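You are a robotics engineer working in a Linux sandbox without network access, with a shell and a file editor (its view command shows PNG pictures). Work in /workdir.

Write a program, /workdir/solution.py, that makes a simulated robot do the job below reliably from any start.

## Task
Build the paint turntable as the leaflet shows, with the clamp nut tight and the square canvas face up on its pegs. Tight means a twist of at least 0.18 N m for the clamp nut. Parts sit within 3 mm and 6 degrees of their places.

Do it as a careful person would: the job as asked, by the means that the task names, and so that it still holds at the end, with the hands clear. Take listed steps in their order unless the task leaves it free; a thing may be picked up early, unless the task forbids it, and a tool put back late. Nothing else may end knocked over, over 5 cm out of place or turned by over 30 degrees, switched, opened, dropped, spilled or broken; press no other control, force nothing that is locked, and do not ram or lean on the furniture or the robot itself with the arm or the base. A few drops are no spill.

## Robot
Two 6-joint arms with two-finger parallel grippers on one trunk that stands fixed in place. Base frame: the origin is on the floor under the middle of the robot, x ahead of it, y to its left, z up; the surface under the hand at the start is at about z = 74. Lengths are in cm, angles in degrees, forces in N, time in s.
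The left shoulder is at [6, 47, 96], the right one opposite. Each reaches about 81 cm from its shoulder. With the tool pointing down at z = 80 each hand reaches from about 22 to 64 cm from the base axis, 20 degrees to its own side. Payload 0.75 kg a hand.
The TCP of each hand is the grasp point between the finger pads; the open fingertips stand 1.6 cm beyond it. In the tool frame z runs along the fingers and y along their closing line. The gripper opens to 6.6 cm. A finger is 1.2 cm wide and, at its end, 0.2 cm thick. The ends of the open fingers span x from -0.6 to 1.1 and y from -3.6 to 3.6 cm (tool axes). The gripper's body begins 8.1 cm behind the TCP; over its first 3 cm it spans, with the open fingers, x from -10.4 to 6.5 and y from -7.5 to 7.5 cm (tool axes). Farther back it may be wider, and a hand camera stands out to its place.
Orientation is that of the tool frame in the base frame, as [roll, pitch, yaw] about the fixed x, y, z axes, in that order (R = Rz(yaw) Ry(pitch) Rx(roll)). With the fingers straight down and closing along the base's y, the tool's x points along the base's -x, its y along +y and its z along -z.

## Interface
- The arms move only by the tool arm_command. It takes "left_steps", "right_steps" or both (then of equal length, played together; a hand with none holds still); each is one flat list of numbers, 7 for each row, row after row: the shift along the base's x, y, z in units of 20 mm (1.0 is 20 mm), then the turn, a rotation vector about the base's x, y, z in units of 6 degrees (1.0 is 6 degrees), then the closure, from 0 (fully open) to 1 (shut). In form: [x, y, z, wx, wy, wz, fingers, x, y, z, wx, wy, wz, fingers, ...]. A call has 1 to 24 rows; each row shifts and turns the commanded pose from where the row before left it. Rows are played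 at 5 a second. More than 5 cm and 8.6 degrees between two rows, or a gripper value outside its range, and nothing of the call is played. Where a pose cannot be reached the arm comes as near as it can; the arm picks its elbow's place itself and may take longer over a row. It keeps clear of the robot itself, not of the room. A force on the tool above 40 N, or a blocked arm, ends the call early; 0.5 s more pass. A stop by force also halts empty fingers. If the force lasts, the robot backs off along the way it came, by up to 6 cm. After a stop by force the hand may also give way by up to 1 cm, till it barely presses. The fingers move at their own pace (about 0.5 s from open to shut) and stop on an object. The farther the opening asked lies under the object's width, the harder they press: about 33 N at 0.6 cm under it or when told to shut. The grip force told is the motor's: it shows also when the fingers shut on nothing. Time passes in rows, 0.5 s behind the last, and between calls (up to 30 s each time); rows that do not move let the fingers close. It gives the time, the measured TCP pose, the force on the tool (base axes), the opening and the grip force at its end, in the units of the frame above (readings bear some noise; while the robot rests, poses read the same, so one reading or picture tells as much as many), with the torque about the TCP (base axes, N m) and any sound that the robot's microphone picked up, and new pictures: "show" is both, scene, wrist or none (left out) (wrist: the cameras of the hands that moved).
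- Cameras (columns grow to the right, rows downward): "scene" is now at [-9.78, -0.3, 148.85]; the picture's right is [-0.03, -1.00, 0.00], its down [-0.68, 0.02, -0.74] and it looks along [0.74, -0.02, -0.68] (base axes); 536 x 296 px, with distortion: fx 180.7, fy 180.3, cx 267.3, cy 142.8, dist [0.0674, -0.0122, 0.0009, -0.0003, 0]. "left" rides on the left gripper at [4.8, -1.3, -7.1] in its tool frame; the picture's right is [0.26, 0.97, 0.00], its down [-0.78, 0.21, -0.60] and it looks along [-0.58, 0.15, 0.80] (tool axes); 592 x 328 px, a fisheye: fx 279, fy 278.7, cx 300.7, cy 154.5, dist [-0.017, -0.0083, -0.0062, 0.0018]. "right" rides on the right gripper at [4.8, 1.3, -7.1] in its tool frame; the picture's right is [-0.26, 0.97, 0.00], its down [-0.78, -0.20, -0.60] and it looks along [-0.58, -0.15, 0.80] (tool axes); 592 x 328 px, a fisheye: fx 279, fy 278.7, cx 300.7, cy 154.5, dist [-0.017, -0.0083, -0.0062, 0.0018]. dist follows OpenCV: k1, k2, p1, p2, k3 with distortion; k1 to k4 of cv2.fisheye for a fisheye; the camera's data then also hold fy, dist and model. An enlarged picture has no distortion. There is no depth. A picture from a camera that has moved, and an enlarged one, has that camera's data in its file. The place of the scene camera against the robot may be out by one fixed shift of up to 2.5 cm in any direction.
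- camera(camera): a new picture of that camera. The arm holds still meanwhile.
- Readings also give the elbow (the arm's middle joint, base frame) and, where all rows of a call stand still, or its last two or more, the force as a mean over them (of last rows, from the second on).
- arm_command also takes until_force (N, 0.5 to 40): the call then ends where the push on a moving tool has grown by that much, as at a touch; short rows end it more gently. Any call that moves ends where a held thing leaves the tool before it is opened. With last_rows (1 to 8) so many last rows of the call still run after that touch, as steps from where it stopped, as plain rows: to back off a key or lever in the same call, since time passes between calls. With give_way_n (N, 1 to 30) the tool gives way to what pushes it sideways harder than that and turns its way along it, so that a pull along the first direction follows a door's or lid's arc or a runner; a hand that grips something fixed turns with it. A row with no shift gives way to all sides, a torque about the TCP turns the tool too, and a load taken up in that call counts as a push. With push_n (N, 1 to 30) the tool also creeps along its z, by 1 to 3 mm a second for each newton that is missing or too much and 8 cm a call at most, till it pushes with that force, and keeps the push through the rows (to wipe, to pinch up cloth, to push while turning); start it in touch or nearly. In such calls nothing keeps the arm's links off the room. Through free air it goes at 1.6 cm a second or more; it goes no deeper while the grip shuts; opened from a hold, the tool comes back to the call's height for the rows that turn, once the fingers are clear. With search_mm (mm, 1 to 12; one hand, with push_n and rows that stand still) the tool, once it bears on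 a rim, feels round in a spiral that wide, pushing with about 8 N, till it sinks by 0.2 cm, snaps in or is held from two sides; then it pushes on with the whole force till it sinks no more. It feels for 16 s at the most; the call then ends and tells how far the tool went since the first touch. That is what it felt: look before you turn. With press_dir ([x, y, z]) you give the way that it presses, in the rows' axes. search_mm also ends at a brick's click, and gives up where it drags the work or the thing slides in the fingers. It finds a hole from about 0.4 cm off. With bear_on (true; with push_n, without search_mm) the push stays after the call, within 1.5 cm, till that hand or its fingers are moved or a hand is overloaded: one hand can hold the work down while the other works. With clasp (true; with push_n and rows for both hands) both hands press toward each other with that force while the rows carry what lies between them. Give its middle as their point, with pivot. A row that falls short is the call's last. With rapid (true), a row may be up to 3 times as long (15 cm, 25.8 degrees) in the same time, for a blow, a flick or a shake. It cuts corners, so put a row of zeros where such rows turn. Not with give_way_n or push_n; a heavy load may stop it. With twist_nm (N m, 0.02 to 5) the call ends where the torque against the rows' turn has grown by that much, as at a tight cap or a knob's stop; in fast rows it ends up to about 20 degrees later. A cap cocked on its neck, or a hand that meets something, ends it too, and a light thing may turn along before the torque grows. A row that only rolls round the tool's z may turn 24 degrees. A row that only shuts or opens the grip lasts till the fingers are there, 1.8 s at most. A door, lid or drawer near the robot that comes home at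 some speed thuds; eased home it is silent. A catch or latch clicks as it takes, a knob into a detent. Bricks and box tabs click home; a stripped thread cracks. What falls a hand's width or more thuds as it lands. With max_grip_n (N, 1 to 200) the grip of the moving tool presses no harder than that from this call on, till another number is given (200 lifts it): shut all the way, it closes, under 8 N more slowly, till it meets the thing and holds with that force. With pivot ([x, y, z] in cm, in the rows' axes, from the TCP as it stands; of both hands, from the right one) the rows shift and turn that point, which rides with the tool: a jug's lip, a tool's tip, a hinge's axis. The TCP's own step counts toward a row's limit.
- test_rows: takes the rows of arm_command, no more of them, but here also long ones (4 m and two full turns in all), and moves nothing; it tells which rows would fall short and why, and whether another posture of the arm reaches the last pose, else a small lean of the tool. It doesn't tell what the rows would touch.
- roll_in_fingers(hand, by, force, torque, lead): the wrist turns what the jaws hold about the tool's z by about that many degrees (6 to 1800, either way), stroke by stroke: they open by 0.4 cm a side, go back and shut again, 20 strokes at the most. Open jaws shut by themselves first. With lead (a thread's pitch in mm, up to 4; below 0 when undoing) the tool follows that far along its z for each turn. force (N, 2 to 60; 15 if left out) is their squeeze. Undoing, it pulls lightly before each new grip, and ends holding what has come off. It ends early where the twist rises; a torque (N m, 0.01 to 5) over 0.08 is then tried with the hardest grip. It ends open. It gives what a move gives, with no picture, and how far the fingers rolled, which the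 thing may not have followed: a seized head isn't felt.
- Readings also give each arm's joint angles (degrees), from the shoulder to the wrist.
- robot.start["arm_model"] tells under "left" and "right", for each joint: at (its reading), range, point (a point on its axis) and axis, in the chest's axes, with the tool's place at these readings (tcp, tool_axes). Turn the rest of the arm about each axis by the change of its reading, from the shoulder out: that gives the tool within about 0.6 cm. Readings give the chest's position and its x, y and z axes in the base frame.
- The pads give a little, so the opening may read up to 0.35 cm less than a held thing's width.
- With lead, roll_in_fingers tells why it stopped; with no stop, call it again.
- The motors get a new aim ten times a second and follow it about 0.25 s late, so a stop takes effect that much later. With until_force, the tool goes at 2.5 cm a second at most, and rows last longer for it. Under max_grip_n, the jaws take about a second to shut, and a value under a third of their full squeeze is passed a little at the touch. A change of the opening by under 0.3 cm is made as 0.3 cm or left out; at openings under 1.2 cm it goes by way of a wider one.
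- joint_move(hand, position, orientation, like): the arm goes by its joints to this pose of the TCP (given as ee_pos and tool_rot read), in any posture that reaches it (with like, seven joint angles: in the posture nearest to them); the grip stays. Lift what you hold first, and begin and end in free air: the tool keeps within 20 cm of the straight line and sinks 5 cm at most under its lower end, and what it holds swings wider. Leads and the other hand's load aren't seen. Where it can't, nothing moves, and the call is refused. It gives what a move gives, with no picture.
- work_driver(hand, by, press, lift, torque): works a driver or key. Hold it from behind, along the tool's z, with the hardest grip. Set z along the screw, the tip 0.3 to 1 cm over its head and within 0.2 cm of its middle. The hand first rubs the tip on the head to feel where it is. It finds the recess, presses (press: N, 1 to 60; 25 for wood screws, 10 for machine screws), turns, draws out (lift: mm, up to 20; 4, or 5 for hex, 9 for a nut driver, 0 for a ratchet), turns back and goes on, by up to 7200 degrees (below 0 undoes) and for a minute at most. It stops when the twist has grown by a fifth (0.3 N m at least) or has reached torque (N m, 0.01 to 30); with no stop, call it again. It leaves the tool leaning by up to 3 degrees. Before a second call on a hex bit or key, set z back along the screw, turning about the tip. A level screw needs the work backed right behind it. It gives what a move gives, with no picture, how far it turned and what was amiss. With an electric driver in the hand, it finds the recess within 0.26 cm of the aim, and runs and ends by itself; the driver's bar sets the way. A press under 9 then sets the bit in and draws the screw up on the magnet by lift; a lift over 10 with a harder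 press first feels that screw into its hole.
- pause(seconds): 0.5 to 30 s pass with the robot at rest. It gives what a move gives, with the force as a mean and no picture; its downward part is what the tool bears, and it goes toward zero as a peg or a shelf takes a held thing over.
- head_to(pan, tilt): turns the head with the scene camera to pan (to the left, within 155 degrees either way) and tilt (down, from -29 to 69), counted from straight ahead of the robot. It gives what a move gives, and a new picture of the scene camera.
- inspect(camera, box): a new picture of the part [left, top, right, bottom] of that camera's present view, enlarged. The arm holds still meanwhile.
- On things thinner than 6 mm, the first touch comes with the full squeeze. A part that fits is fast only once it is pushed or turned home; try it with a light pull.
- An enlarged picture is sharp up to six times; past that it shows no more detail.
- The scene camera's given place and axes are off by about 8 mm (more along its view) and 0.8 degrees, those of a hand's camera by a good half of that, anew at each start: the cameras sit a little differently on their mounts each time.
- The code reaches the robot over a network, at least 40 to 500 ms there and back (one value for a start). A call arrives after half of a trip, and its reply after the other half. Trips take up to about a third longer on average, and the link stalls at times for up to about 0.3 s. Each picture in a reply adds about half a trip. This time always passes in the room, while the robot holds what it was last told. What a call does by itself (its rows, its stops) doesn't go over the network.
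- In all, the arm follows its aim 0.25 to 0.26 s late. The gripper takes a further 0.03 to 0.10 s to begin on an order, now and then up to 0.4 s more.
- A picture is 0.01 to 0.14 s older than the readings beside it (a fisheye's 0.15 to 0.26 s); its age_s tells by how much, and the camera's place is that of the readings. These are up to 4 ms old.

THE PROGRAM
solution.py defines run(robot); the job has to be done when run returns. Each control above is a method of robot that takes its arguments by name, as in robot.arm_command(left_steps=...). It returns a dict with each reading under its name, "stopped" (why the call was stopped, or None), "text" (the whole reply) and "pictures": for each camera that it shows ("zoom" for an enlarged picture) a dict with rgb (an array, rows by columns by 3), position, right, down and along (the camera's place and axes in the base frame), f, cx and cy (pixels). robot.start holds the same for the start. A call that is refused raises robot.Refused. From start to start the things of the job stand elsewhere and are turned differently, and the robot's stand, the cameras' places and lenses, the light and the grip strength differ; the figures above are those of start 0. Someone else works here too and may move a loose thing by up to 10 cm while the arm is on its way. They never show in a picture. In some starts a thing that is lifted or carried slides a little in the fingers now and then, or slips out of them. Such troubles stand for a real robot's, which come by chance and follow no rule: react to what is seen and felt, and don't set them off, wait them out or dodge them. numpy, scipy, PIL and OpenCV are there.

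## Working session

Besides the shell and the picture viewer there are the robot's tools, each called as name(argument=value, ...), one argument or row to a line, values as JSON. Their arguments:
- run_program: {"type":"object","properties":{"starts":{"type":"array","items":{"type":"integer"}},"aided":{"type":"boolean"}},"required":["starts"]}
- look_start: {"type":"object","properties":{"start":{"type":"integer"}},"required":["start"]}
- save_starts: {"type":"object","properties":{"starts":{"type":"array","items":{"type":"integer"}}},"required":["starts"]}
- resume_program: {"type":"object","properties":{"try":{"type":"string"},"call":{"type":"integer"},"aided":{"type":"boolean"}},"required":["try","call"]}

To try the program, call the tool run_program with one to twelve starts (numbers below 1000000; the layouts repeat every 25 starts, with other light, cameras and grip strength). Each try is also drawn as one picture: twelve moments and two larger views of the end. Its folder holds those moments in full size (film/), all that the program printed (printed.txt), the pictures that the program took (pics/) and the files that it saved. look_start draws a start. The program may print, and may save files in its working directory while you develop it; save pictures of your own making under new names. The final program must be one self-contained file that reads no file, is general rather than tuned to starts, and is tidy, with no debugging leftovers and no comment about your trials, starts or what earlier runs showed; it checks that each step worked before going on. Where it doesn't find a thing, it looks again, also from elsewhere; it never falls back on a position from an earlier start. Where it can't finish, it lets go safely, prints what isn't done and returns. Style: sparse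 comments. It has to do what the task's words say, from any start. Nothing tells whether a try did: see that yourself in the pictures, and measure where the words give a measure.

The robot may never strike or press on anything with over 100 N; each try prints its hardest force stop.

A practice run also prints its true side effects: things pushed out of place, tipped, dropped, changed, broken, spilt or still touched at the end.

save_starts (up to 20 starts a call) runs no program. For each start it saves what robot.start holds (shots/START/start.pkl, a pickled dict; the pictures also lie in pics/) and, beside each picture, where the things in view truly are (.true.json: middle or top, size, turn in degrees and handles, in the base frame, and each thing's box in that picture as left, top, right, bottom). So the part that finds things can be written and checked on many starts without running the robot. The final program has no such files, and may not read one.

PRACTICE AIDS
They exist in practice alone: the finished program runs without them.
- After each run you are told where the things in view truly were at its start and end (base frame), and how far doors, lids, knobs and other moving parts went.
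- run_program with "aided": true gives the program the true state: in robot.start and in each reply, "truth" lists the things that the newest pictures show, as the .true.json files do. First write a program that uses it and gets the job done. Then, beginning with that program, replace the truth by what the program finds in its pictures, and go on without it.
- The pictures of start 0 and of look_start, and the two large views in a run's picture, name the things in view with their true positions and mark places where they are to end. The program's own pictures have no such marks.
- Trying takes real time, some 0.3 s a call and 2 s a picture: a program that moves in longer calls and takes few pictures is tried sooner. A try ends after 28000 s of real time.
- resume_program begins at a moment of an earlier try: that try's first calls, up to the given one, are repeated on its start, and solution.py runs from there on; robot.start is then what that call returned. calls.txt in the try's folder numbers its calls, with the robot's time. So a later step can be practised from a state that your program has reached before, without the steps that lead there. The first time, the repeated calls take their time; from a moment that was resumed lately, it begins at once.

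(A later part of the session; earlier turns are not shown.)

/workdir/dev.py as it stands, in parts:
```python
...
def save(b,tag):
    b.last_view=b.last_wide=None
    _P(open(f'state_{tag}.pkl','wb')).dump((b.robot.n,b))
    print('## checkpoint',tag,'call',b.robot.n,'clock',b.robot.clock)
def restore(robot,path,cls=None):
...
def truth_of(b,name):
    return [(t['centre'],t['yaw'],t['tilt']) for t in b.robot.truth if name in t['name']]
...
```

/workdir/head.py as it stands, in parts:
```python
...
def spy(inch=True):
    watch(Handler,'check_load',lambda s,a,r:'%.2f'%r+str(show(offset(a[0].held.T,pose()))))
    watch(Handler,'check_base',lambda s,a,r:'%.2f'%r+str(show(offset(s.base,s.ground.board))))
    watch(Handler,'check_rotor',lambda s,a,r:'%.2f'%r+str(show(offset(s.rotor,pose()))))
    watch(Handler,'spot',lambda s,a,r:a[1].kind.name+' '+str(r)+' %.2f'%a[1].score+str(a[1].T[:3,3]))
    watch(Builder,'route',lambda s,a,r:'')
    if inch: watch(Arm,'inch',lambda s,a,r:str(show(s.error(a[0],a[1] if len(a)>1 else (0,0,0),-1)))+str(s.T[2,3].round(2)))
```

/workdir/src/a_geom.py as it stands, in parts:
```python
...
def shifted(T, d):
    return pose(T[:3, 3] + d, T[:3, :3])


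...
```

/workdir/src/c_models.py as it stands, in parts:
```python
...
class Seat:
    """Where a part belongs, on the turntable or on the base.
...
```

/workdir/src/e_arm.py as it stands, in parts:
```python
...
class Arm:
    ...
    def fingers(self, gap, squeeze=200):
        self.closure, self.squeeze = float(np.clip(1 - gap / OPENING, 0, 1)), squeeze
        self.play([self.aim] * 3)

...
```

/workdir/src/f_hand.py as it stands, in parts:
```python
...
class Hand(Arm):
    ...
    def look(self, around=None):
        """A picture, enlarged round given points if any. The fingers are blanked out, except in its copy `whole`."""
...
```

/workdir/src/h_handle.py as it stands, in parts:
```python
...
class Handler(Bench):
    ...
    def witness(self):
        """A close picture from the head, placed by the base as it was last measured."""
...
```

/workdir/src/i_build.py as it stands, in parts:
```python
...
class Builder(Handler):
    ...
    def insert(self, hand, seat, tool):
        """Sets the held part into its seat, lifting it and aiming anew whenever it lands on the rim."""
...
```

```bash
cd /workdir && cat src/h_handle.py
```

```text
# ---------------------------------------------------------------- taking and setting down

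def retreat(tool, kind=None):
    """The way by which a hand comes and goes, so that its camera keeps the part in view."""
    return -tool[:3, 2] if kind is CANVAS else unit(EZ - 2 * tool[:3, 2])


class Handler(Bench):
    """Finds loose parts, takes them and sets them down."""

    def blinds(self):
        """What may hide a loose part from a camera."""
        return Group([(PLATFORM_MODEL, pose()), (LEAFLET_MODEL, self.leaflet)]
                     + self.fixed_bodies()[1:] + self.rotor_bodies()
                     + [(thing.kind.solid, thing.T) for thing in self.things if thing.kind not in LOOSE])

    def wanted(self, kind):
        return kind.count - sum(thing.kind is kind for thing in self.on_base + self.on_rotor)

    def survey(self):
        """Finds the loose parts from the head."""
        self.park()
        found = []
        for x, y in itertools.product((-10, 12), (12, 42)):
            centre, halves = apply(self.ground.board, [x, y, 0]), np.array([14, 19])
            view = self.overview(centre + Block(np.r_[-halves, -1], np.r_[halves, 3]).corners)
            plan = Plan(view, centre, halves, self.ground, self.blinds())
            found += [thing for kind in LOOSE if self.wanted(kind) for thing in plan.find(kind, 3 + kind.count)]
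        self.things = [thing for thing in self.things if thing.kind not in LOOSE] + sort_out(found, self.wanted)

    def spot(self, view, thing, scope):
        """Looks for a part within `scope` of where it was, and notes where it is."""
        kind = thing.kind
        self.last_view = view
        if kind not in LOOSE:
            return self.spot_racked(view, thing, scope)
        halves = np.full(2, scope + kind.radius + 2.5)
        plan = Plan(view, thing.middle, halves, self.ground, self.blinds(), 0.08 if scope < 4 and not kind.long else 0.12)
        found = [other for other in plan.find(kind, 4) + [plan.track(thing, 0.8)]
                 if np.linalg.norm(other.middle - thing.middle) < scope and other.score > 0.25
                 and all(np.linalg.norm(other.middle - known.middle) > 1.5 for known in self.things if known is not thing)]
        if found:
            best = max(found, key=lambda other: other.score - 0.03 * np.linalg.norm(other.middle - thing.middle))
            thing.T, thing.score = kind.nearest(best.T, thing.T), best.score
        return bool(found)

    def spot_racked(self, view, thing, scope):
        screen = Group([(other.kind.solid, other.T) for other in self.things if other is not thing and other.kind not in LOOSE])
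        shifts = lattice(0.2, scope, 0.5, 0.3) @ self.ground.board[:3, :3].T
        starts = [thing.T] + search(view, thing.kind.solid, [thing.T], shifts, 2, 3, screen)
        foot = pose([*thing.middle[:2], BOARD], self.ground.board[:3, :3])
        sigma = play(foot, thing.T, [1, 0.25, 0.2, 0.04, 0.01, 0.015])
        fit = max((Fit([view], thing.kind.solid, T, sigma, (6, 3), thing.T, screen) for T in starts), key=lambda f: f.score)
        if fit.score > 0.35:
            thing.T, thing.score = fit.T, fit.score
        return fit.score > 0.35

    def ways(self, hand, kind, T, opening, grasps=None, without=None, by=0.0):
        """For each grasp the cost and the tool pose of the best way to apply it to a part at T, the turntable turned `by`."""
        tools = [T @ S @ G for G in grasps or kind.grasps for S in kind.turns]
        cost = np.array([1.5 * (1 + tool[2, 2]) if tool[2, 2] < 0.1 else np.inf for tool in tools])
        for i in np.flatnonzero(np.isfinite(cost)):
            q = hand.joints(tools[i])
            cost[i] += 3 * hand.strain(q) + 0.1 * abs(q[5]) if hand.strain(q) <= 1 else np.inf
        shape, standing = hand.shape(min(kind.width + opening, OPENING)), self.standing()
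        floors = [body for body in standing if body[0] in (TABLE_MODEL, BOARD_MODEL, PLATE_MODEL)]
        built = [body for body in standing if body[0] not in (TABLE_MODEL, BOARD_MODEL, PLATE_MODEL)]
        built += self.rotor_bodies(by)
        for up, back in ((0, 0), (0, 2.5), (4.5, 0), (0, 2.8 if kind is CANVAS else 6), (2.2, 0)):
            rows = cost.reshape(-1, len(kind.turns))
            rows[rows > rows.min(1, keepdims=True) + (2.5 if up or back else 1e3)] = np.inf
            some = np.flatnonzero(np.isfinite(cost))
            if not len(some):
                break
            postures = [hand.joints(shifted(tools[i], up * EZ + back * retreat(tools[i], kind))) for i in some]
            low, spare, free = self.room(hand, postures, shape, floors * (not up), built + [(kind.solid, T)] * (not up), self.lying(without))
            cost[some] += 6 * ramp(low, 0.04, -0.12) + 0.5 * ramp(spare, 0.7, 0) + 2.5 * ramp(free, 1.1, 0.1) ** 2
            cost[some[(np.minimum(spare, low) < -0.12) | (free < 0.1) | (np.array([hand.strain(q) for q in postures]) > 1)]] = np.inf
        rows = cost.reshape(-1, len(kind.turns))
        return rows.min(1), [tools[i * len(kind.turns) + k] for i, k in enumerate(rows.argmin(1))]

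    def pick(self, hand, thing, G):
        """Takes a part with grasp G. Returns False if the part turns out not to be where it was thought to be."""
        kind = thing.kind
        for distance, scope in ((7.0, 3.0), (2.5, 1.2)):
            options = [(*self.ways(hand, kind, thing.T, opening, [G], thing), opening) for opening in (1.2, 2.0)]
            cost, (tool,), opening = min(options, key=lambda option: option[0][0] - 0.3 * option[2])
            if np.isinf(cost[0]):
                return False
            hand.closure = 1 - min(kind.width + opening, OPENING) / OPENING
            self.travel(hand, shifted(tool, retreat(tool, kind) * distance))
            before, wide = thing.T, hand.look() if scope > 2 or kind.long else None
            near = wide if kind.long else hand.look(thing.middle + lattice(1, 1, 1, 0) * (scope + kind.radius + 1))
            if not (self.spot(near, thing, scope) or self.spot(wide or hand.look(), thing, 13)):
                raise Trouble(f"the {kind.name} is not where it was")
            if np.linalg.norm(thing.T[:3, 3] - before[:3, 3]) > scope or angle_between(thing.T[:3, 2], before[:3, 2]) > 25 * DEG:
                return False
            for other in self.things:
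                if scope > 2 and other is not thing and other.kind in LOOSE and np.linalg.norm(other.middle - thing.middle) < 12:
                    self.spot(wide, other, 1.5)
        tool = thing.T @ inv(before) @ tool
        hand.go(tool, step=1.2)
        hand.settle(tool, 0.15, weight=(1, 1, 1.5, 1, 1, 1), tries=5)
        hand.fingers(0)
        if not hand.gripping(kind.width):
            hand.fingers(kind.width + opening)
            hand.go(shifted(hand.T, retreat(tool, kind) * 6), step=1.5)
            raise Trouble(f"the fingers missed the {kind.name}")
        self.things.remove(thing)
        hand.held = Thing(kind, inv(G))
        hand.go(shifted(hand.T, EZ * 4.5), step=1.5)
        self.check_load(hand, [self.load_view(hand)])
        return True

    def let_go(self, hand, opening=0.9):
        kind, hand.held = hand.held.kind, None
        hand.fingers(kind.width + opening)
        hand.go(shifted(hand.T, retreat(hand.T, kind) * (2.8 if kind is CANVAS else 4.5)), step=1.5, free=False)

    def put_down(self, hand, goal, tool):
        """Sets the held part down on the ground."""
        kind = hand.held.kind
        self.travel(hand, shifted(self.aimed(hand, goal, tool), 3 * EZ))
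        self.check_load(hand, [self.load_view(hand)])
        tool = self.aimed(hand, goal)
        hand.go(shifted(tool, 0.25 * EZ), step=1.2)
        hand.settle(shifted(tool, 0.03 * EZ), 0.1, weight=(0.3, 0.3, 1, 1.5, 1.5, 0.5), tries=4, free=False)
        self.things.append(Thing(kind, self.ground.dropped(kind, hand.T @ hand.held.T)))
        self.let_go(hand)

    def load_view(self, hand):
        return hand.look(None if hand.held.kind.long else apply(hand.T @ hand.held.T, hand.held.kind.solid.bounds.corners * 1.3))

    def check_load(self, hand, views, screen=()):
        """Measures how the held part sits in the fingers."""
        kind, T, views = hand.held.kind, hand.T @ hand.held.T, [view.whole for view in views]
        if not hand.gripping(kind.width):
            hand.held = None
            raise Trouble(f"the {kind.name} slipped out of the fingers")
        screen = Group(hand.finger_bodies() + list(screen))
        body = Squashed(kind.solid, min((hand.gap + 0.18) / kind.width, 1)) if kind is WASHER else kind.solid
        pad = hand.T @ pose([0.2, 0, 1.1])
        starts = [pad @ pose(R=turn(EY * a * DEG)) @ inv(pad) @ T for a in (-16, -8, 0, 8, 16)]
        starts = [T] + search(views[0], body, starts, lattice(0.1, 0.7, 0, 0.7) @ pad[:3, :3].T, int(views[0].f[0] / 150) + 1, 3, screen)
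        sigma = play(pad, T, [0.4, 0.04, 0.4, 0.025, 0.2, 0.025])
        fit = max((Fit(views, body, S, sigma, (int(views[0].f[0] / 70) + 4, 4), T, screen) for S in starts), key=lambda f: f.score)
        hand.held = Thing(kind, inv(hand.T) @ fit.T, fit.score)
        self.last_view = views[-1]
        return fit.score

    def check_base(self, hand, views, scope=0.3):
        """Measures the base's pose as this hand finds it."""
        body = Group(self.fixed_parts())
        screen = Group(hand.load() + self.rotor_bodies())
        starts = [self.base] + search(views[0], body, [self.base], lattice(0.15, *[scope] * 3), 3, 2, screen)
        sigma = [0.4, 0.4, 0.4, 0.015, 0.015, 0.015]
        fit = max((Fit(views[:1], body, T, sigma, (8, 4), self.base, screen) for T in starts), key=lambda f: f.score)
        if fit.score > 0.4:
            self.ground.base = Fit(views, body, fit.T, sigma, (8, 4), self.base, screen).T if len(views) > 1 else fit.T
        return fit.score

    def witness(self):
        """A close picture from the head, placed by the base as it was last measured."""
        view = self.overview(apply(self.base, Block((-15, -15, 0), (15, 15, 14)).corners))
        body = Group(self.fixed_parts())
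        view.screen = Group([body for hand in self.hands for body in hand.bodies(hand.T, hand.gap) + [hand.forearm()]])
        screen = Group(self.left.load() + self.right.load() + self.rotor_bodies())
        starts = search(view, body, [self.base], lattice(0.15, 0.9, 0.9, 0), 2, 2, screen)
        fit = max((Fit([view], body, T, [0.5, 0.5, 0.3, 0.003, 0.003, 0.01], (5, 3), self.base, screen) for T in starts),
                  key=lambda f: f.score)
        print('witness', fit.score, fit.count, offset(fit.T, self.base))
        view.T = self.base @ inv(fit.T) @ view.T
        return view

    def check_rotor(self, hand, views, scope):
        """Measures the turntable's pose, which may have turned by `scope`."""
        body, T = Group(self.turning_parts()), self.base @ pose(EZ * HUB_SEAT) @ spin(heading(self.rotor[:3, 0]))
        screen = Group(hand.load() + [(HAND_MODEL, self.other(hand).T)])
        turned = [T @ spin(a) for a in lattice(3 * DEG, scope)[:, 0]]
        starts = [T] + search(views[0], body, turned, lattice(0.1, 0.11, 0.11, 0.11), int(views[0].f[0] / 200) + 1, 3, screen)
        sigma = play(T, T, [0.06, 0.06, 0.04, 0.008, 0.008, 0.5])
        reaches = (int(views[-1].f[0] / 100) + 4, 4)
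        fit = max((Fit(views, body, S, sigma, reaches, T, screen) for S in starts), key=lambda f: f.score)
        if fit.score > 0.3:
            self.rotor = inv(self.base) @ fit.T
        self.last_view = views[-1]
        return fit.score

    def aimed(self, hand, goal, tool=None):
        """The tool pose near `tool` that brings the held part to goal."""
        return hand.held.kind.nearest(goal, (hand.T if tool is None else tool) @ hand.held.T) @ inv(hand.held.T)


    def vantage(self, hand, point, across, bodies, distances=(17, 21, 26)):
        """The best tool pose from which this hand's camera sees a point at right angles to the direction `across`."""
        camera, options = hand.mount @ hand.lens.T, []
        ray = camera[:3, :3] @ unit([0, -0.25, 1])
        for yaw, lean, distance in itertools.product(range(-100, 101, 10), (20, 32, 44, 56), distances):
            R = tool_axes(yaw * DEG, lean * DEG)
            eye = point - R @ ray * distance
            T = pose(eye - R @ camera[:3, 3], R)
            strain = hand.strain(hand.joints(T))
            if strain < 0.8:
                options.append((strain + 3 * abs(flat(heading(R @ ray)) @ across) + 0.03 * distance + 0.01 * abs(lean - 44), T, eye))
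        shape, seen = hand.shape(OPENING), point + lattice(1.5, 1.5, 1.5, 0) + 0.2 * EZ
        for _, T, eye in sorted(options, key=lambda option: option[0]):
            if self.room(hand, [hand.joints(T)], shape, bodies)[0][0] > 1.5:
                return T
        return None

    def lower(self, hand, tool, entry, patience=3):
        """Eases the held part down to its seat, which it may first touch `entry` above it. Returns the height left."""
        point, lever = hand.held.T[:3, 3], hand.held.kind.lever
        tool = shifted(tool, -0.06 * flat(heading(tool[:3, 3] - hand.shoulder)))
        stuck, waited, lowest = 0, 0, np.inf
        while True:
            miss = hand.error(tool, point, 1)
            height = -miss[2]
            if height > entry + 0.05 and np.linalg.norm(miss * (1, 1, 0, 0, 0, lever[2] - 3)) > 0.1 and waited < 6:
                waited += 1
                hand.inch(shifted(tool, EZ * max(height - 0.1, entry + 0.3)), point, (1, 1, 0.3) + lever)
                continue
            stuck, lowest = (0, height) if height < lowest - 0.08 else (stuck + 1, lowest)
            if height < 0.1 or stuck >= patience + 3 * (height > entry + 0.15):
                return height
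            step = (0.22 if height > entry - 0.6 else 0.4) + 0.05 * stuck
            hand.inch(shifted(tool, EZ * max(height - step, -0.15)), point, (1, 1, 1) + lever, free=height > entry + 0.15)

    def press(self, hand, R, tip, goal, most):
        """Bears straight down with a point of the tool till it sinks no more. Returns its height over the point `goal`."""
        force, aside, stuck, lowest = 0.0, np.zeros(3), 0, np.inf
        while stuck < 2:
            height = apply(hand.T, tip)[2] - goal[2]
            if height < -0.5:
                break
            target = goal + EZ * max(height - 0.35, -0.4)
            hand.lean_on(pose(target + aside - R @ tip, R), -EZ * force, tip)
            short = target - apply(hand.T, tip)
            stuck, lowest = (stuck + (force >= most), lowest) if height > lowest - 0.1 else (0, height)
            force, aside = np.clip(force - 11 * short[2], 0, most), np.clip(aside + 0.6 * short * [1, 1, 0], -0.6, 0.6)
        height = apply(hand.T, tip)[2] - goal[2]
        hand.lean_on(hand.T, -EZ * force / 3, tip)
        return height
```

```bash
cd /workdir && cat src/i_build.py src/j_nut.py src/k_panels.py
```

```text
# ---------------------------------------------------------------- building

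Leg = collections.namedtuple("Leg", "thing hand G tool seat by T")


def first(option):
    return option[0]


class Builder(Handler):

    def stages(self, thing):
        """Free places where a part may be set down for another grip."""
        kind, found = thing.kind, []
        spots = [apply(self.base, [x, y, 0]) for x, y in ((-10.5, 5.5), (-11, -1), (-5.5, 10.5), (-7.5, 7.5), (-8, 2), (2, 11))]
        spots += [apply(self.ground.board, [x, y, 0]) for x, y in ((-6, 20), (-5, 29), (-4, 38), (4, 24), (4, 34))]
        tilts = [] if kind is PEG else [np.eye(3)]
        if thing.T[2, 2] < 0.7 or kind is PEG:
            tilts += [turn(EZ * a * DEG) @ kind.rests[-1 if kind is PEG else 1] for a in range(0, 360, 60)]
        if kind.long:
            tilts = [turn(EZ * a * DEG) for a in (0, 45, 90, 135)]
        bodies = [body for body in self.bodies(thing) if body[0] not in (TABLE_MODEL, BOARD_MODEL, PLATE_MODEL)]
        for R in tilts:
            fitting = []
            for spot in spots:
                T = self.ground.dropped(kind, pose(spot - R @ kind.middle, R))
                cloud = apply(T, kind.cloud)
                if np.ptp(self.ground.height(cloud * 1.0)) == 0 and clearance(np.c_[cloud, np.full(len(cloud), 1.2)][None], bodies)[0] > 0:
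                    fitting.append(T)
            found += fitting if len(tilts) == 1 else fitting[:2] + fitting[2:][-2:]
        return found

    def route(self, kind, goals):
        """The first leg of the cheapest way to bring a part of this kind to any goal (a seat, and a turn of the turntable)."""
        known = {}

        def costs(node, hand, thing):
            if (id(node), hand) not in known:
                seat, by, T = node
                known[id(node), hand] = self.ways(hand, kind, T, 0.6 if seat else 1.2, None, thing, by)
            return known[id(node), hand]

        def legs(a, b, thing):
            for hand in self.hands:
                if np.isfinite(costs(a, hand, thing)[0]).any():
                    put, tools = costs(b, hand, thing)
                    total = costs(a, hand, thing)[0] + (1.5 * put + 0.8 * (b[1] != 0) if b[0] else put + 1.5)
                    yield total.min(), Leg(thing, hand, kind.grasps[total.argmin()], tools[total.argmin()], *b)

        ends = [(seat, by, self.place_of(seat, by)) for seat, by in goals]
        starts = [(thing, (None, 0.0, thing.T)) for thing in self.things if thing.kind is kind]
        best = min([option for thing, start in starts for end in ends for option in legs(start, end, thing)] + [(np.inf, None)], key=first)
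        if best[0] < 4.5 or not starts:
            return best[1]
        thing, start = min(starts, key=lambda item: min(costs(item[1], hand, item[0])[0].min() for hand in self.hands))
        waiting = [(None, 0.0, T) for T in self.stages(thing)]
        reached, (cost, leg, node) = {}, (0.0, None, start)
        while cost + 1.5 < best[0]:
            for other in waiting:
                for more, step in legs(node, other, thing):
                    if cost + more < reached.get(id(other), (np.inf,))[0]:
                        reached[id(other)] = cost + more, leg or step, other
            if not reached:
                break
            cost, leg, node = reached.pop(id(min(reached.values(), key=first)[2]))
            waiting = [other for other in waiting if other is not node]
            best = min([best] + [(cost + more, leg) for end in ends for more, _ in legs(node, end, thing)], key=first)
        print('route', best[0], len(known))
        return best[1]

    def fetch(self, seats, turns=()):
        """Takes a part so that it can be put in one of the seats, turning the turntable or changing the grip on the way."""
        kind = seats[0].kind
        for _ in range(8):
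            leg = self.route(kind, [(seat, 0.0) for seat in seats] + list(turns))
            if leg is None:
                raise Trouble(f"the {kind.name} is out of reach")
            print('leg', leg.hand.name, np.degrees(angle_between(leg.tool[:3,2],-EZ)), leg.G[:3,3], bool(leg.seat), np.degrees(leg.by), leg.T[:3,3])
            if leg.by:
                self.turn_to(heading(self.rotor[:3, 0]) + leg.by, 8 * DEG)
                turns = ()
                continue
            self.park(self.other(leg.hand))
            try:
                if self.pick(leg.hand, leg.thing, leg.G):
                    if leg.seat:
                        return leg
                    self.put_down(leg.hand, leg.T, leg.tool)
            except Trouble as e:
                print(e)
                self.survey()
        raise Trouble(f"the {kind.name} cannot be taken")

    def place_of(self, seat, by=0.0):
        return self.base @ self.rotor @ spin(by) @ seat.T if seat.turning else self.base @ seat.T

    def measure(self, hand, seat):
        """Measures the held part and its seat in the same pictures."""
        kind, T, wide = hand.held.kind, hand.T @ hand.held.T, hand.look()
        if kind in LOOSE:
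            mouth = apply(self.place_of(seat), EZ * seat.catch)
            part = lattice(1.8, 1.8, 1.8, 0) + kind.middle if kind.long else kind.solid.bounds.corners * 1.2
            near = hand.look(np.vstack([apply(T, part), mouth + lattice(1.5, 1.5, 1.5, 0)]))
            self.check_load(hand, [wide, near] if kind.long else [near], self.rotor_bodies())
            self.check_base(hand, [wide] if seat.turning else [wide, near])
        else:
            self.check_base(hand, [wide])
            near = self.witness()
            self.check_load(hand, [near, wide], self.rotor_bodies() + self.fixed_bodies())
        if seat.turning:
            self.check_rotor(hand, [near] if len(self.on_rotor) == 1 else [wide, near], 10 * DEG)
        self.last_view, self.last_wide = near, wide

    def insert(self, hand, seat, tool):
        """Sets the held part into its seat, lifting it and aiming anew whenever it lands on the rim."""
        tool = self.aimed(hand, self.place_of(seat), tool)
        self.travel(hand, shifted(tool, EZ * (seat.entry + 1.4)))
        self.measure(hand, seat)
        tool = self.aimed(hand, self.place_of(seat), tool)
        if seat.entry > seat.catch:
            hand.settle(shifted(tool, EZ * (seat.entry + 0.5)), 0.14, hand.held.T[:3, 3])
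            self.lower(hand, shifted(tool, EZ * (seat.catch + 0.45)), seat.entry - seat.catch - 0.45)
        for attempt in range(12):
            if attempt or seat.entry == seat.catch:
                hand.settle(shifted(tool, EZ * (seat.catch + 0.45)), 0.12, hand.held.T[:3, 3], (1, 1, 0.3) + seat.kind.lever)
            self.measure(hand, seat)
            self.note('hover', hand, seat)
            tool = self.aimed(hand, self.place_of(seat), tool)
            aside = flat(2.4 * attempt) * 0.035 * np.sqrt(attempt) * (attempt > 1)
            for stop in seat.stops:
                self.lower(hand, shifted(tool, aside + stop * EZ), seat.catch - stop, 3 - len(seat.stops))
                self.measure(hand, seat)
                self.note('low', hand, seat)
                height = -hand.error(self.aimed(hand, self.place_of(seat), tool), hand.held.T[:3, 3], 1)[2]
                if height > stop + 0.2:
                    break
            if height < seat.safe:
                return height
        raise Trouble(f"the {seat.kind.name} does not go in")

    def note(self, *what):
        pass

    def shoves(self, hand, by):
        """Ways for shut fingers to push an arm round by an angle: cost, and tool poses from behind the arm to its end."""
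        way, shape = np.sign(by), hand.shape(0.0)
        bare = shape * [1, 1, 1, 0]
        still = self.standing() + self.lying()
        arms = [heading(self.base[:3, :3] @ self.rotor[:3, :3] @ thing.T[:3, 0]) + side
                for thing in self.on_rotor if thing.kind.long for side in (0, np.pi)]
        for arm, lean, swivel in itertools.product(arms, (0, 12, 24, 36), (0, -25, 25)):
            R = tool_axes(heading(self.base[:3, 3] - hand.shoulder) + swivel * DEG, lean * DEG)

            def tool(angle):
                return pose(apply(self.base, 5.0 * EZ) + 7.7 * flat(angle) - R @ FINGERTIP, R)

            ends = [hand.joints(tool(arm + by - way * a * DEG)) for a in range(42, 5, -2)]
            if max(hand.strain(ends[0]), hand.strain(ends[-1])) > 1:
                continue
            touching = self.room(hand, ends, bare, self.rotor_bodies(by))[0] < 0
            lag = (43 - 2 * touching.argmax()) * DEG
            turned = np.linspace(-way * 12 * DEG, by, int(abs(by) / (10 * DEG)) + 3)
            tools = [tool(arm + a - way * lag) for a in turned]
            joints = [hand.joints(T) for T in tools]
            strain = max(hand.strain(q) for q in joints + [hand.joints(shifted(tools[k], 6 * EZ)) for k in (0, -1)])
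            if touching[0] or not touching.any() or strain > 1:
                continue
            ahead = [self.room(hand, [q], shape, self.rotor_bodies(a + way * 12 * DEG))[0] for q, a in zip(joints, turned)]
            spare = min(self.room(hand, joints, shape, still)[0].min(), np.min(ahead))
            if spare > 0.2:
                yield 3 * strain + lean / 40 + 2 * ramp(spare, 1.0, 0.2) + 2 * lag, tools

    def sight_rotor(self, hand, scope):
        """Measures the turntable, and tells its two arms apart by their colours."""
        view = hand.look()
        self.check_base(hand, [view])
        score = self.check_rotor(hand, [view], min(scope, 46 * DEG) if len(self.on_rotor) > 2 else scope)
        if len(self.on_rotor) > 2:
            along = np.array([(x, 0, FLANGE + ARM_HEIGHT) for x in np.arange(-8.4, 8.5, 0.4) if abs(x) > 2])
            blueness = []
            for angle in (0, np.pi / 2):
                uv = view.pixels(apply(self.base @ self.rotor @ spin(angle), along))
                colour = np.log(view.sample(view.rgb, uv[None])[0][view.usable(uv)] + 6.0)
                blueness.append(np.median(colour[:, 2] - colour[:, 0]) if len(colour) > 4 else 0)
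            if blueness[0] > blueness[1] + 0.3:
                self.rotor = self.rotor @ spin(np.pi / 2)
                for thing in self.on_rotor:
                    thing.T = spin(-np.pi / 2 * (thing.kind is PEG)) @ thing.T
        return score

    def turn_to(self, angle, within, period=2 * np.pi):
        """Pushes the turntable round till its yellow arm points the given way."""
        for _ in range(9):
            by = wrap(angle - heading(self.rotor[:3, 0]), period)
            if abs(by) < within:
                return
            by = np.clip(by, -100 * DEG, 100 * DEG)
            options = [(*shove, hand) for hand in self.hands for shove in self.shoves(hand, by)]
            if not options:
                raise Trouble("no hand can push the turntable round")
            cost, tools, hand = min(options, key=lambda option: option[0])
            print('shove', np.degrees(by), hand.name, cost, len(options))
            self.park(self.other(hand))
            hand.closure = 1.0
            self.travel(hand, shifted(tools[0], 6 * EZ))
            hand.go(*tools, step=1.2, free=False)
            hand.go(nudged(tools[-1], 0.7 * offset(tools[-2], tools[-1])), shifted(tools[-2], 7 * EZ), step=1.5, free=False)
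            self.rotor = self.rotor @ spin(by)
            hand.fingers(OPENING)
            self.sight_rotor(hand, 44 * DEG)
        raise Trouble("the turntable does not stay where it is turned")
QUARTER = np.pi / 2
PITCH, TIGHT = 0.125, 0.29
SWEPT_MODEL = Solid([Round(HUB_SEAT + FLANGE, HUB_SEAT + FLANGE + ARM_HEIGHT, ARM_HALF + 0.2)])


class Fitter(Builder):

    def sight_part(self, hand, seat, highest):
        """How high a part stands over its seat, by how much it is tilted, and how well it is seen."""
        kind, place = seat.kind, self.place_of(seat)
        part = lattice(2.5, 2.5, 2.5, 0) + kind.middle if kind.long else kind.solid.bounds.corners * 1.2
        wide, near = hand.look(), hand.look(np.vstack([apply(shifted(place, EZ * z), part) for z in (-0.5, highest)]))
        self.check_base(hand, [wide])
        if self.on_rotor:
            self.check_rotor(hand, [wide, near], 20 * DEG)
        place, views = self.place_of(seat), [wide, near] if kind.long else [near]
        screen = Group(self.rotor_bodies() + [(HAND_MODEL, self.other(hand).T)])
        shifts = np.array([EZ * z for z in np.arange(-0.1, highest, 0.05)])
        starts = [place] + search(near, kind.solid, [place], shifts, int(near.f[0] / 150) + 1, 3, screen)
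        sigma = play(place, place, [0.03, 0.03, 1.0, 0.05, 0.05, 0.03])
        fit = max((Fit(views, kind.solid, T, sigma, (int(near.f[0] / 100) + 4, 4), place, screen) for T in starts), key=lambda f: f.score)
        self.last_view, self.last_T = near, fit.T
        return fit.T[2, 3] - place[2, 3], angle_between(fit.T[:3, 2], place[:3, 2]), fit.score

    def crank_pose(self, R, angle, z=5.3):
        return pose(apply(self.base, z * EZ) + 7.4 * flat(angle) - R @ FINGERTIP, R)

    def crankings(self, holder, hand, nut):
        """Ways for one hand to hold the nut while the other pushes the arms round: cost, grip, pusher's axes, end of its arc."""
        still, grips, pushes = self.standing() + self.lying(), [], []
        for G, S in itertools.product(NUT.grasps[-4:], NUT.turns):
            joints = [holder.joints(shifted(nut @ S @ G, way)) for way in (0 * EZ, 4 * EZ)]
            strain = max(holder.strain(q) for q in joints)
            if strain < 1 and self.room(holder, joints, holder.shape(4.4), still + [(SWEPT_MODEL, self.base)])[0].min() > 0.05:
                grips.append((2 * strain, nut @ S @ G))
        home, shape = heading(hand.shoulder - self.base[:3, 3]), hand.shape(0.0)
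        for lean, swivel, roll, end in itertools.product((20, 30, 40, 48, 55), (-25, -10, 10, 25), (0, -90, 90, -130, 130), (0, 25, 50, 75, 100)):
            R, end = tool_axes(home + np.pi + swivel * DEG, lean * DEG) @ about_z(roll * DEG), home + end * DEG
            joints = [hand.joints(self.crank_pose(R, end - a * DEG, z)) for a in range(0, 121, 30) for z in (5.3, 8.0)]
            strain = max(hand.strain(q) for q in joints)
            if strain < 1:
                pushes.append((2 * strain, R, end, joints))
        for cost, R, end, joints in sorted(pushes, key=first)[:90]:
            points = hand.sweep(joints, shape)
            if clearance(points, still).min() > 0.5:
                for more, grip in sorted(grips, key=first)[:24]:
                    spare = clearance(points, holder.bodies(grip, 4.4)).min()
                    if spare > 0.5:
                        yield cost + more + 3 * ramp(spare, 3.5, 0.5), grip, R, end

    def crank(self, hand, R, end, gently):
        """One stroke of a quarter turn. A gentle one ends when the nut is tight. Returns the twist on the holding hand."""
        holder, bare, arm = self.other(hand), hand.shape(0.0) * [1, 1, 1, 0], heading((self.base @ self.rotor)[:3, 0])
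        q = hand.joints(self.crank_pose(R, end))
        lag = next((a for a in np.arange(40, 4, -2) * DEG if self.room(hand, [q], bare, self.rotor_bodies(end + a - arm))[0][0] < 0), 0.2)
        by = (end + lag - arm - 20 * DEG) % QUARTER + 20 * DEG
        angle, twist = end + lag - by - 38 * DEG, 0.0
        way = [self.crank_pose(R, angle, 8.2)] * 2
        if np.linalg.norm(hand.T[:3, 3] - way[0][:3, 3]) > 16:
            self.travel(hand, way[0])
        way.append(self.crank_pose(R, angle))
        while angle < end and twist < TIGHT:
            angle = min(angle + (16 if not gently else 9 if twist > 0.1 else 24) * DEG, end)
            way.append(self.crank_pose(R, angle))
            if gently:
                hand.go(*way, step=2.0, free=False)
                way, twist = [], hand.reply[holder.name + "_wrist_torque"][2]
                if twist > 0.2:
                    twist = np.mean([self.robot.pause(seconds=0.5)[holder.name + "_wrist_torque"][2] for _ in range(3)])
        if gently:
            short = wrap(end - heading(apply(hand.T, FINGERTIP) - self.base[:3, 3]))
            angle, by = end - short - 6 * DEG, by - short
        back = [self.crank_pose(R, angle - a * DEG, z) for a, z in ((0, 5.3), (8, 5.3), (12, 8.2), (50, 8.4))]
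        hand.go(*way, *back, step=2.6, free=False)
        self.rotor = self.rotor @ spin(by)
        return twist

    def tighten(self):
        """Holds the nut still and cranks the arms round under it."""
        for holder in self.right, self.left:
            hand = self.other(holder)
            options = list(self.crankings(holder, hand, self.place_of(NUT_SEAT)))
            if options:
                break
        else:
            raise Trouble("the hands cannot share the room at the nut")
        _, grip, R, end = min(options, key=first)
        reach = pose(grip[:3, 3] - self.place_of(NUT_SEAT)[:3, 3], grip[:3, :3])
        self.park(hand)
        holder.closure, hand.closure = 1 - 4.5 / OPENING, 1.0
        self.travel(holder, shifted(grip, EZ + 5 * retreat(grip)))
        self.sight_rotor(holder, QUARTER)
        heights, twist = [], 0.0
        while twist < TIGHT:
            heights.append(self.sight_part(holder, NUT_SEAT, 1.2)[0])
            if len(heights) > 4 and heights[-5] - heights[-1] < 0.1:
                break
            grip = shifted(reach, self.place_of(NUT_SEAT)[:3, 3] + EZ * (heights[-1] - 0.08))
            holder.settle(grip, 0.1, free=False)
            holder.fingers(0)
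            fast = int(np.clip((heights[-1] - 0.17) / (PITCH / 4), 0, 7))
            for _ in range(fast or 3):
                twist = self.crank(hand, R, end, not fast)
                print('crank', heights[-1], fast, twist, self.robot.n)
                if twist > TIGHT:
                    break
            holder.fingers(4.5)
        holder.go(shifted(holder.T, 4.5 * retreat(grip)), step=1.5)
        self.park(hand)
        self.sight_rotor(holder, QUARTER)
        height = self.sight_part(holder, NUT_SEAT, 1.2)[0]
        if twist < TIGHT or height > 0.2:
            raise Trouble("the clamp nut does not get tight")
CANVAS_LEVEL = FLANGE + ARM_HEIGHT - PIN + SHOULDER


def canvas_seat(side, tilt):
    """The canvas on its pegs, hinged up about the two that lie across from the given side."""
    hinge = spin((side + 0.5) * QUARTER) @ pose([-5.65, 0, CANVAS_LEVEL])
    return Seat(CANVAS, hinge @ pose(R=about_y(-tilt)) @ pose([5.65, 0, 0]), 1.1, 1.1, 0.25)


class Finisher(Fitter):
    pass
```

```bash
cd /workdir && cat dev.py head.py solution.py; ls runs | tail -20
```

```text
import glob, pickle, sys, json, os
_ns=globals()
for _f in sorted(glob.glob('/workdir/src/*.py')): exec(compile(open(_f).read(),_f,'exec'),_ns)
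from tools.mont import mont
np.set_printoptions(precision=2,suppress=True,linewidth=200)
def draw(view,body,T,scale=1,screen=None,im=None,col=(0,255,0),gamma=0.7):
    if im is None:
        im=(255*(view.rgb[...,::-1]/255.)**gamma).astype(np.uint8); im=cv2.resize(np.ascontiguousarray(im),None,fx=scale,fy=scale,interpolation=cv2.INTER_CUBIC)
    if body is None: return im
    t=Trace(view,body,T,3,screen)
    if len(t.uv):
        m=t.misses(T,1.0)[1]
        for u,k in zip(t.uv,m):
            cv2.circle(im,tuple(int(v) for v in ((u+0.5)*scale-0.5)*16),12,col if k>0.3 else (0,0,255),-1,cv2.LINE_AA,4)
    return im
def loadpic(path):
    p=json.load(open(path[:-4]+'.json')); p['rgb']=np.ascontiguousarray(cv2.imread(path)[...,::-1]); return p
def readpose(r,h): return pose(r[h+'_ee_pos'],Rotation.from_euler('xyz',r[h+'_tool_rot'],degrees=True).as_matrix())
from scipy.spatial import cKDTree
def tune(make,x0,obs,sig,rounds=4,reaches=(6,3),sx=0.3,prior=None):
    """joint fit of model parameters x and the poses; obs=[[views],T,*extra]; make(x,*extra)->body"""
    x=np.array(x0,float); x0=x.copy(); sig=np.asarray(sig,float)
    for it in range(rounds):
        A=np.diag(np.ones(len(x))/np.asarray(sx)**2); g=-A@(x-x0); sc=[]; memo={}
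        def mk(k,ex):
            if (k,tuple(ex)) not in memo:
                xx=x.copy()
                if k>=0: xx[k]+=1e-4
                memo[k,tuple(ex)]=make(xx,*ex)
            return memo[k,tuple(ex)]
        def raw(b,eye): return np.vstack([p.edges(eye,b.step) for p in b.pieces]+b.marks)
        for o in obs:
            ex=o[2:] 
            for v in o[0]:
                if hasattr(v,'ex'): v.body=mk(-1,v.ex)
            F=Fit(o[0],mk(-1,getattr(o[0][0],'ex',ex)),o[1],sig,reaches[-1:] if it else reaches,prior=prior); o[1]=F.T; sc.append(F.score)
            Js=[];Ms=[];Ws=[]
            for v in o[0]:
                ex=getattr(v,'ex',ex)
                t=Trace(v,mk(-1,ex),F.T,reaches[0])
                if not len(t.uv): continue
                miss,match=t.misses(F.T,max(0.9,reaches[0]*0.5*0.6**it)); J=t.slopes(F.T); eye=apply(inv(F.T),v.T[:3,3])
                e0=raw(mk(-1,ex),eye); K=[]; i0=cKDTree(e0[:,:3]).query(t.local)[1]
                for k in range(len(x)):
                    e1=raw(mk(k,ex),eye)
                    dd,i1=cKDTree(e1*[1,1,1,.01,.01,.01]).query(e0[i0]*[1,1,1,.01,.01,.01])
                    d=((v.pixels(apply(F.T,e1[i1,:3]))-t.uv)*t.normal).sum(1)*1e4
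                    K.append(np.where(dd<2e-3,d,0))
                Js.append(np.c_[J,np.array(K).T]); Ms.append(miss); Ws.append(match)
            if not Js: continue
            J=np.vstack(Js); m=np.hstack(Ms); w=np.hstack(Ws)
            H=J.T@(J*w[:,None]); b=J.T@(w*m); H[:6,:6]+=np.diag(1/sig**2); b[:6]-=0 if prior is None else offset(F.T,prior)/sig**2
            S=H[6:,:6]@np.linalg.inv(H[:6,:6]); A+=H[6:,6:]-S@H[:6,6:]; g+=b[6:]-S@b[:6]
        x=x+np.linalg.solve(A,g)
    print('x',np.round(x,3).tolist(),'\nsd',np.round(np.sqrt(np.diag(np.linalg.inv(A))),3).tolist(),'\nscore',np.mean(sc))
    return x

import time
class Spy:
    """counts calls; keeps the latest truth"""
    def __init__(self,robot,n=0): self._r=robot; self.n=n; self.start=robot.start; self.Refused=robot.Refused; self.clock=robot.start.get('clock',0); self.truth=robot.start.get('truth',[]); self.log=[]
    def __getattr__(self,k):
        f=getattr(self._r,k)
        def g(**kw):
            r=f(**kw); self.n+=1; self.clock=r.get('clock',self.clock); self.truth=r.get('truth',self.truth)
            if 'left_ee_pos' in r or 'right_ee_pos' in r: self.log.append((k,kw,{a:b for a,b in r.items() if a not in('pictures','truth')}))
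            if r.get('stopped'): print('   STOP',self.n,r['stopped'])
            if 'sound' in r and r['sound']: print('   SOUND',self.n,r['sound'])
            return r
        return g
def _named(): return {k:v for k,v in _ns.items() if k.isupper() and isinstance(v,(Kind,Solid,Group,Seat))}
class _P(pickle.Pickler):
    def persistent_id(s,o):
        if isinstance(o,Spy): return 'ROBOT'
        if isinstance(o,(Kind,Solid,Group,Seat)): return next((k for k,v in _named().items() if v is o),None)
class _U(pickle.Unpickler):
    def persistent_load(s,k): return s.spy if k=='ROBOT' else _ns[k]
def save(b,tag):
    b.last_view=b.last_wide=None
    _P(open(f'state_{tag}.pkl','wb')).dump((b.robot.n,b))
    print('## checkpoint',tag,'call',b.robot.n,'clock',b.robot.clock)
def restore(robot,path,cls=None):
    u=_U(open(path,'rb')); u.spy=Spy(robot); u.spy.n,b=u.load()
    if b.robot is None:
        b.robot=u.spy
        for h in b.hands: h.robot=u.spy
        b.things=[Thing(WALL, b.base @ T) for T in RACKED_WALLS] + [Thing(CANVAS, b.base @ RACKED_CANVAS)]
    for v in [b.wide]+[h.lens for h in b.hands]: v.screen=None
    if cls:
        fresh=cls(u.spy) if 'left' in robot.start.get('pictures',{}) and 0 else None
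        b.__class__=cls
    return b
def show(x): return np.round(np.asarray(x)*[1,1,1,57.3,57.3,57.3],2)
def watch(cls,name,fmt):
    f=getattr(cls,name)
    def g(self,*a,**k):
        t=time.time(); r=f(self,*a,**k); print('  ',name,fmt(self,a,r),'%.1fs'%(time.time()-t)); return r
    setattr(cls,name,g)

def truth_of(b,name):
    return [(t['centre'],t['yaw'],t['tilt']) for t in b.robot.truth if name in t['name']]
def keep(view,tag,*bodies,scale=1):
    im=draw(view,None,None,scale)
    for s,T in bodies: draw(getattr(view,'whole',view),s,T,scale,im=im)
    cv2.imwrite(f'dbg_{tag}.jpg',im)
def keep(view,tag,*bodies,scale=1):
    w=copy.copy(getattr(view,'whole',view)); w.maps={}; w.whole=None; w.screen=getattr(w,'screen',None)
    im=draw(view,None,None,scale)
    for s,T in bodies: draw(w,s,T,scale,im=im)
    cv2.imwrite(f'dbg_{tag}.jpg',im); w.tone=None; w.body=None; w.screen=None
    pickle.dump((w.__dict__,[T for s,T in bodies]),open(f'view_{tag}.pkl','wb'))
def loadview(path):
    d,Ts=pickle.load(open(path,'rb')); v=View.__new__(View); v.__dict__.update(d)
    v.tone=cv2.GaussianBlur(np.float32(255)*(v.rgb.astype(np.float32)/255)**np.float32(0.7),(0,0),0.8); v.whole=v; v.screen=None
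    return v,Ts
class _Fake:
    start={}; Refused=Exception
def offline(path,cls=None): return restore(_Fake(),path,cls)
import sys,time; sys.path.insert(0,'/workdir')
from dev import *
TRUE={'thrust bearing':'bearing','hub':'hub','yellow arm':'arm','blue arm':'arm','washer':'washer','clamp nut':'nut','peg':'peg','canvas':'square canvas','wall':'wall'}
def note(b,tag,h,seat):
    T=h.T@h.held.T; G=seat.kind.nearest(b.place_of(seat),T)
    tr=[t for t in truth_of(b,TRUE[seat.kind.name]) if np.linalg.norm(t[0]-T[:3,3])<12]
    print(' *',b.robot.n,tag,seat.kind.name,show(offset(T,G)),'%.2f'%h.held.score,'gap',h.gap,tr)
    keep(b.last_view,f'{b.robot.n}_{tag}',(seat.kind.solid,T),(Group(b.turning_parts()),b.base@b.rotor) if seat.turning else (Group(b.fixed_parts()),b.base))
    if seat.kind not in LOOSE: keep(b.last_wide,f'{b.robot.n}_{tag}w',(seat.kind.solid,T),(Group(b.turning_parts()),b.base@b.rotor),(Group(b.fixed_parts()),b.base),scale=1.5)
Builder.note=note
def spy(inch=True):
    watch(Handler,'check_load',lambda s,a,r:'%.2f'%r+str(show(offset(a[0].held.T,pose()))))
    watch(Handler,'check_base',lambda s,a,r:'%.2f'%r+str(show(offset(s.base,s.ground.board))))
    watch(Handler,'check_rotor',lambda s,a,r:'%.2f'%r+str(show(offset(s.rotor,pose()))))
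    watch(Handler,'spot',lambda s,a,r:a[1].kind.name+' '+str(r)+' %.2f'%a[1].score+str(a[1].T[:3,3]))
    watch(Builder,'route',lambda s,a,r:'')
    if inch: watch(Arm,'inch',lambda s,a,r:str(show(s.error(a[0],a[1] if len(a)>1 else (0,0,0),-1)))+str(s.T[2,3].round(2)))
import sys; sys.path.insert(0,'/workdir')
from head import *
def run(robot):
    b=restore(robot,'/workdir/runs/051_start0/state_peg1.pkl',Finisher)
    for k in range(3):
        free=[s for s in PEG_SEATS if all(np.linalg.norm(t.T[:3,3]-s.T[:3,3])>1 for t in b.on_rotor)]
        leg=b.fetch(free); h=leg.hand
        print('left',b.insert(h,leg.seat,leg.tool))
        b.let_go(h); print(b.sight_part(h,leg.seat,1.2),truth_of(b,'peg'))
        b.on_rotor.append(Thing(PEG,leg.seat.T))
    save(b,'pegs')
    b.turn_to(45*DEG,3*DEG,np.pi); print(truth_of(b,'arm'),np.degrees(heading(b.rotor[:3,0])))
    save(b,'turned')
    spy(False)
    leg=b.fetch([canvas_seat(k,9*DEG) for k in range(4)]); h=leg.hand; b.leg=leg.seat.T,leg.tool
    save(b,'canheld')
    b.travel(h,shifted(b.aimed(h,b.place_of(leg.seat),leg.tool),EZ*2.5))
    b.measure(h,leg.seat); b.note('over',h,leg.seat)
    save(b,'canover')
034_start0
035_start0
036_start0
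037_start0
038_start0
039_start0
040_start0
041_start0
042_start0
043_start0
044_start0
045_start0
046_start0
047_start0
048_start0
049_start0
050_start0
051_start0
052_start0
053_start0
```

```bash
cd /workdir && ls runs/053_start0 | head -60; ls runs/053_start0/film; tail -5 runs/053_start0/calls.txt; ls *.png *.jpg tmp/*.png tmp/*.jpg 2>/dev/null | head -50
```

```text
calls.txt
dbg_486_hover.jpg
dbg_491_low.jpg
dbg_494_hover.jpg
dbg_503_low.jpg
dbg_507_hover.jpg
dbg_518_low.jpg
dbg_522_low.jpg
dbg_547_hover.jpg
dbg_561_low.jpg
dbg_566_hover.jpg
dbg_573_low.jpg
dbg_578_hover.jpg
dbg_587_low.jpg
dbg_590_low.jpg
dbg_593_hover.jpg
dbg_601_low.jpg
dbg_604_hover.jpg
dbg_615_low.jpg
dbg_618_hover.jpg
dbg_630_low.jpg
dbg_633_low.jpg
dbg_658_hover.jpg
dbg_671_low.jpg
dbg_675_hover.jpg
dbg_688_low.jpg
dbg_691_low.jpg
dbg_721_over.jpg
dbg_721_overw.jpg
film
film.png
pics
printed.txt
solution.py
state_canheld.pkl
state_canover.pkl
state_pegs.pkl
state_turned.pkl
view_486_hover.pkl
view_491_low.pkl
view_494_hover.pkl
view_503_low.pkl
view_507_hover.pkl
view_518_low.pkl
view_522_low.pkl
view_547_hover.pkl
view_561_low.pkl
view_566_hover.pkl
view_573_low.pkl
view_578_hover.pkl
view_587_low.pkl
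view_590_low.pkl
view_593_hover.pkl
view_601_low.pkl
view_604_hover.pkl
view_615_low.pkl
view_618_hover.pkl
view_630_low.pkl
view_633_low.pkl
view_658_hover.pkl
00_855s.png
01_900s.png
02_900s.png
03_949s.png
04_999s.png
05_1052s.png
06_1052s.png
07_1109s.png
08_1168s.png
09_1232s.png
10_1232s.png
11_1256s.png
717 1244.7 s arm_command
718 1250.2 s arm_command
719 1254.7 s arm_command
720 1254.9 s camera
721 1255.5 s inspect
tmp/m.png
tmp/m2.png
tmp/t0.png
tmp/t1.png
tmp/t2.png
tmp/t3.png
tmp/washer0.png
tmp/washer1.png
```

View /workdir/start0/pics/000_scene.png

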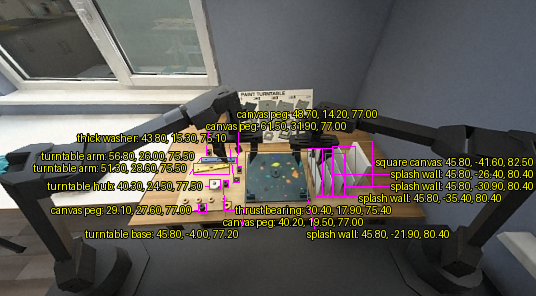

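```bash
cd /workdir && cat > solution.py <<'EOF'
import sys; sys.path.insert(0,'/workdir')
from head import *
def run(robot):
    b=restore(robot,'/workdir/runs/053_start0/state_canover.pkl',Finisher)
    spy(True)
    h=b.right; T,tool=b.leg
    seat=Seat(CANVAS,T,1.1,1.1,0.25)
    print('left',b.insert(h,seat,tool))
    save(b,'canlow')
    for gap in (2.6,3.6,4.6,5.6,6.6):
        h.fingers(gap); h.look(); print(gap,h.gap,truth_of(b,'square canvas'))
    h.held=None
    h.go(shifted(h.T,-h.T[:3,2]*2.8),step=1.5,free=False)
    h.look(); v=b.witness(); print(truth_of(b,'square canvas'),truth_of(b,'arm'),truth_of(b,'peg'))
    save(b,'canon')
EOF
```

```text
(no output)
```

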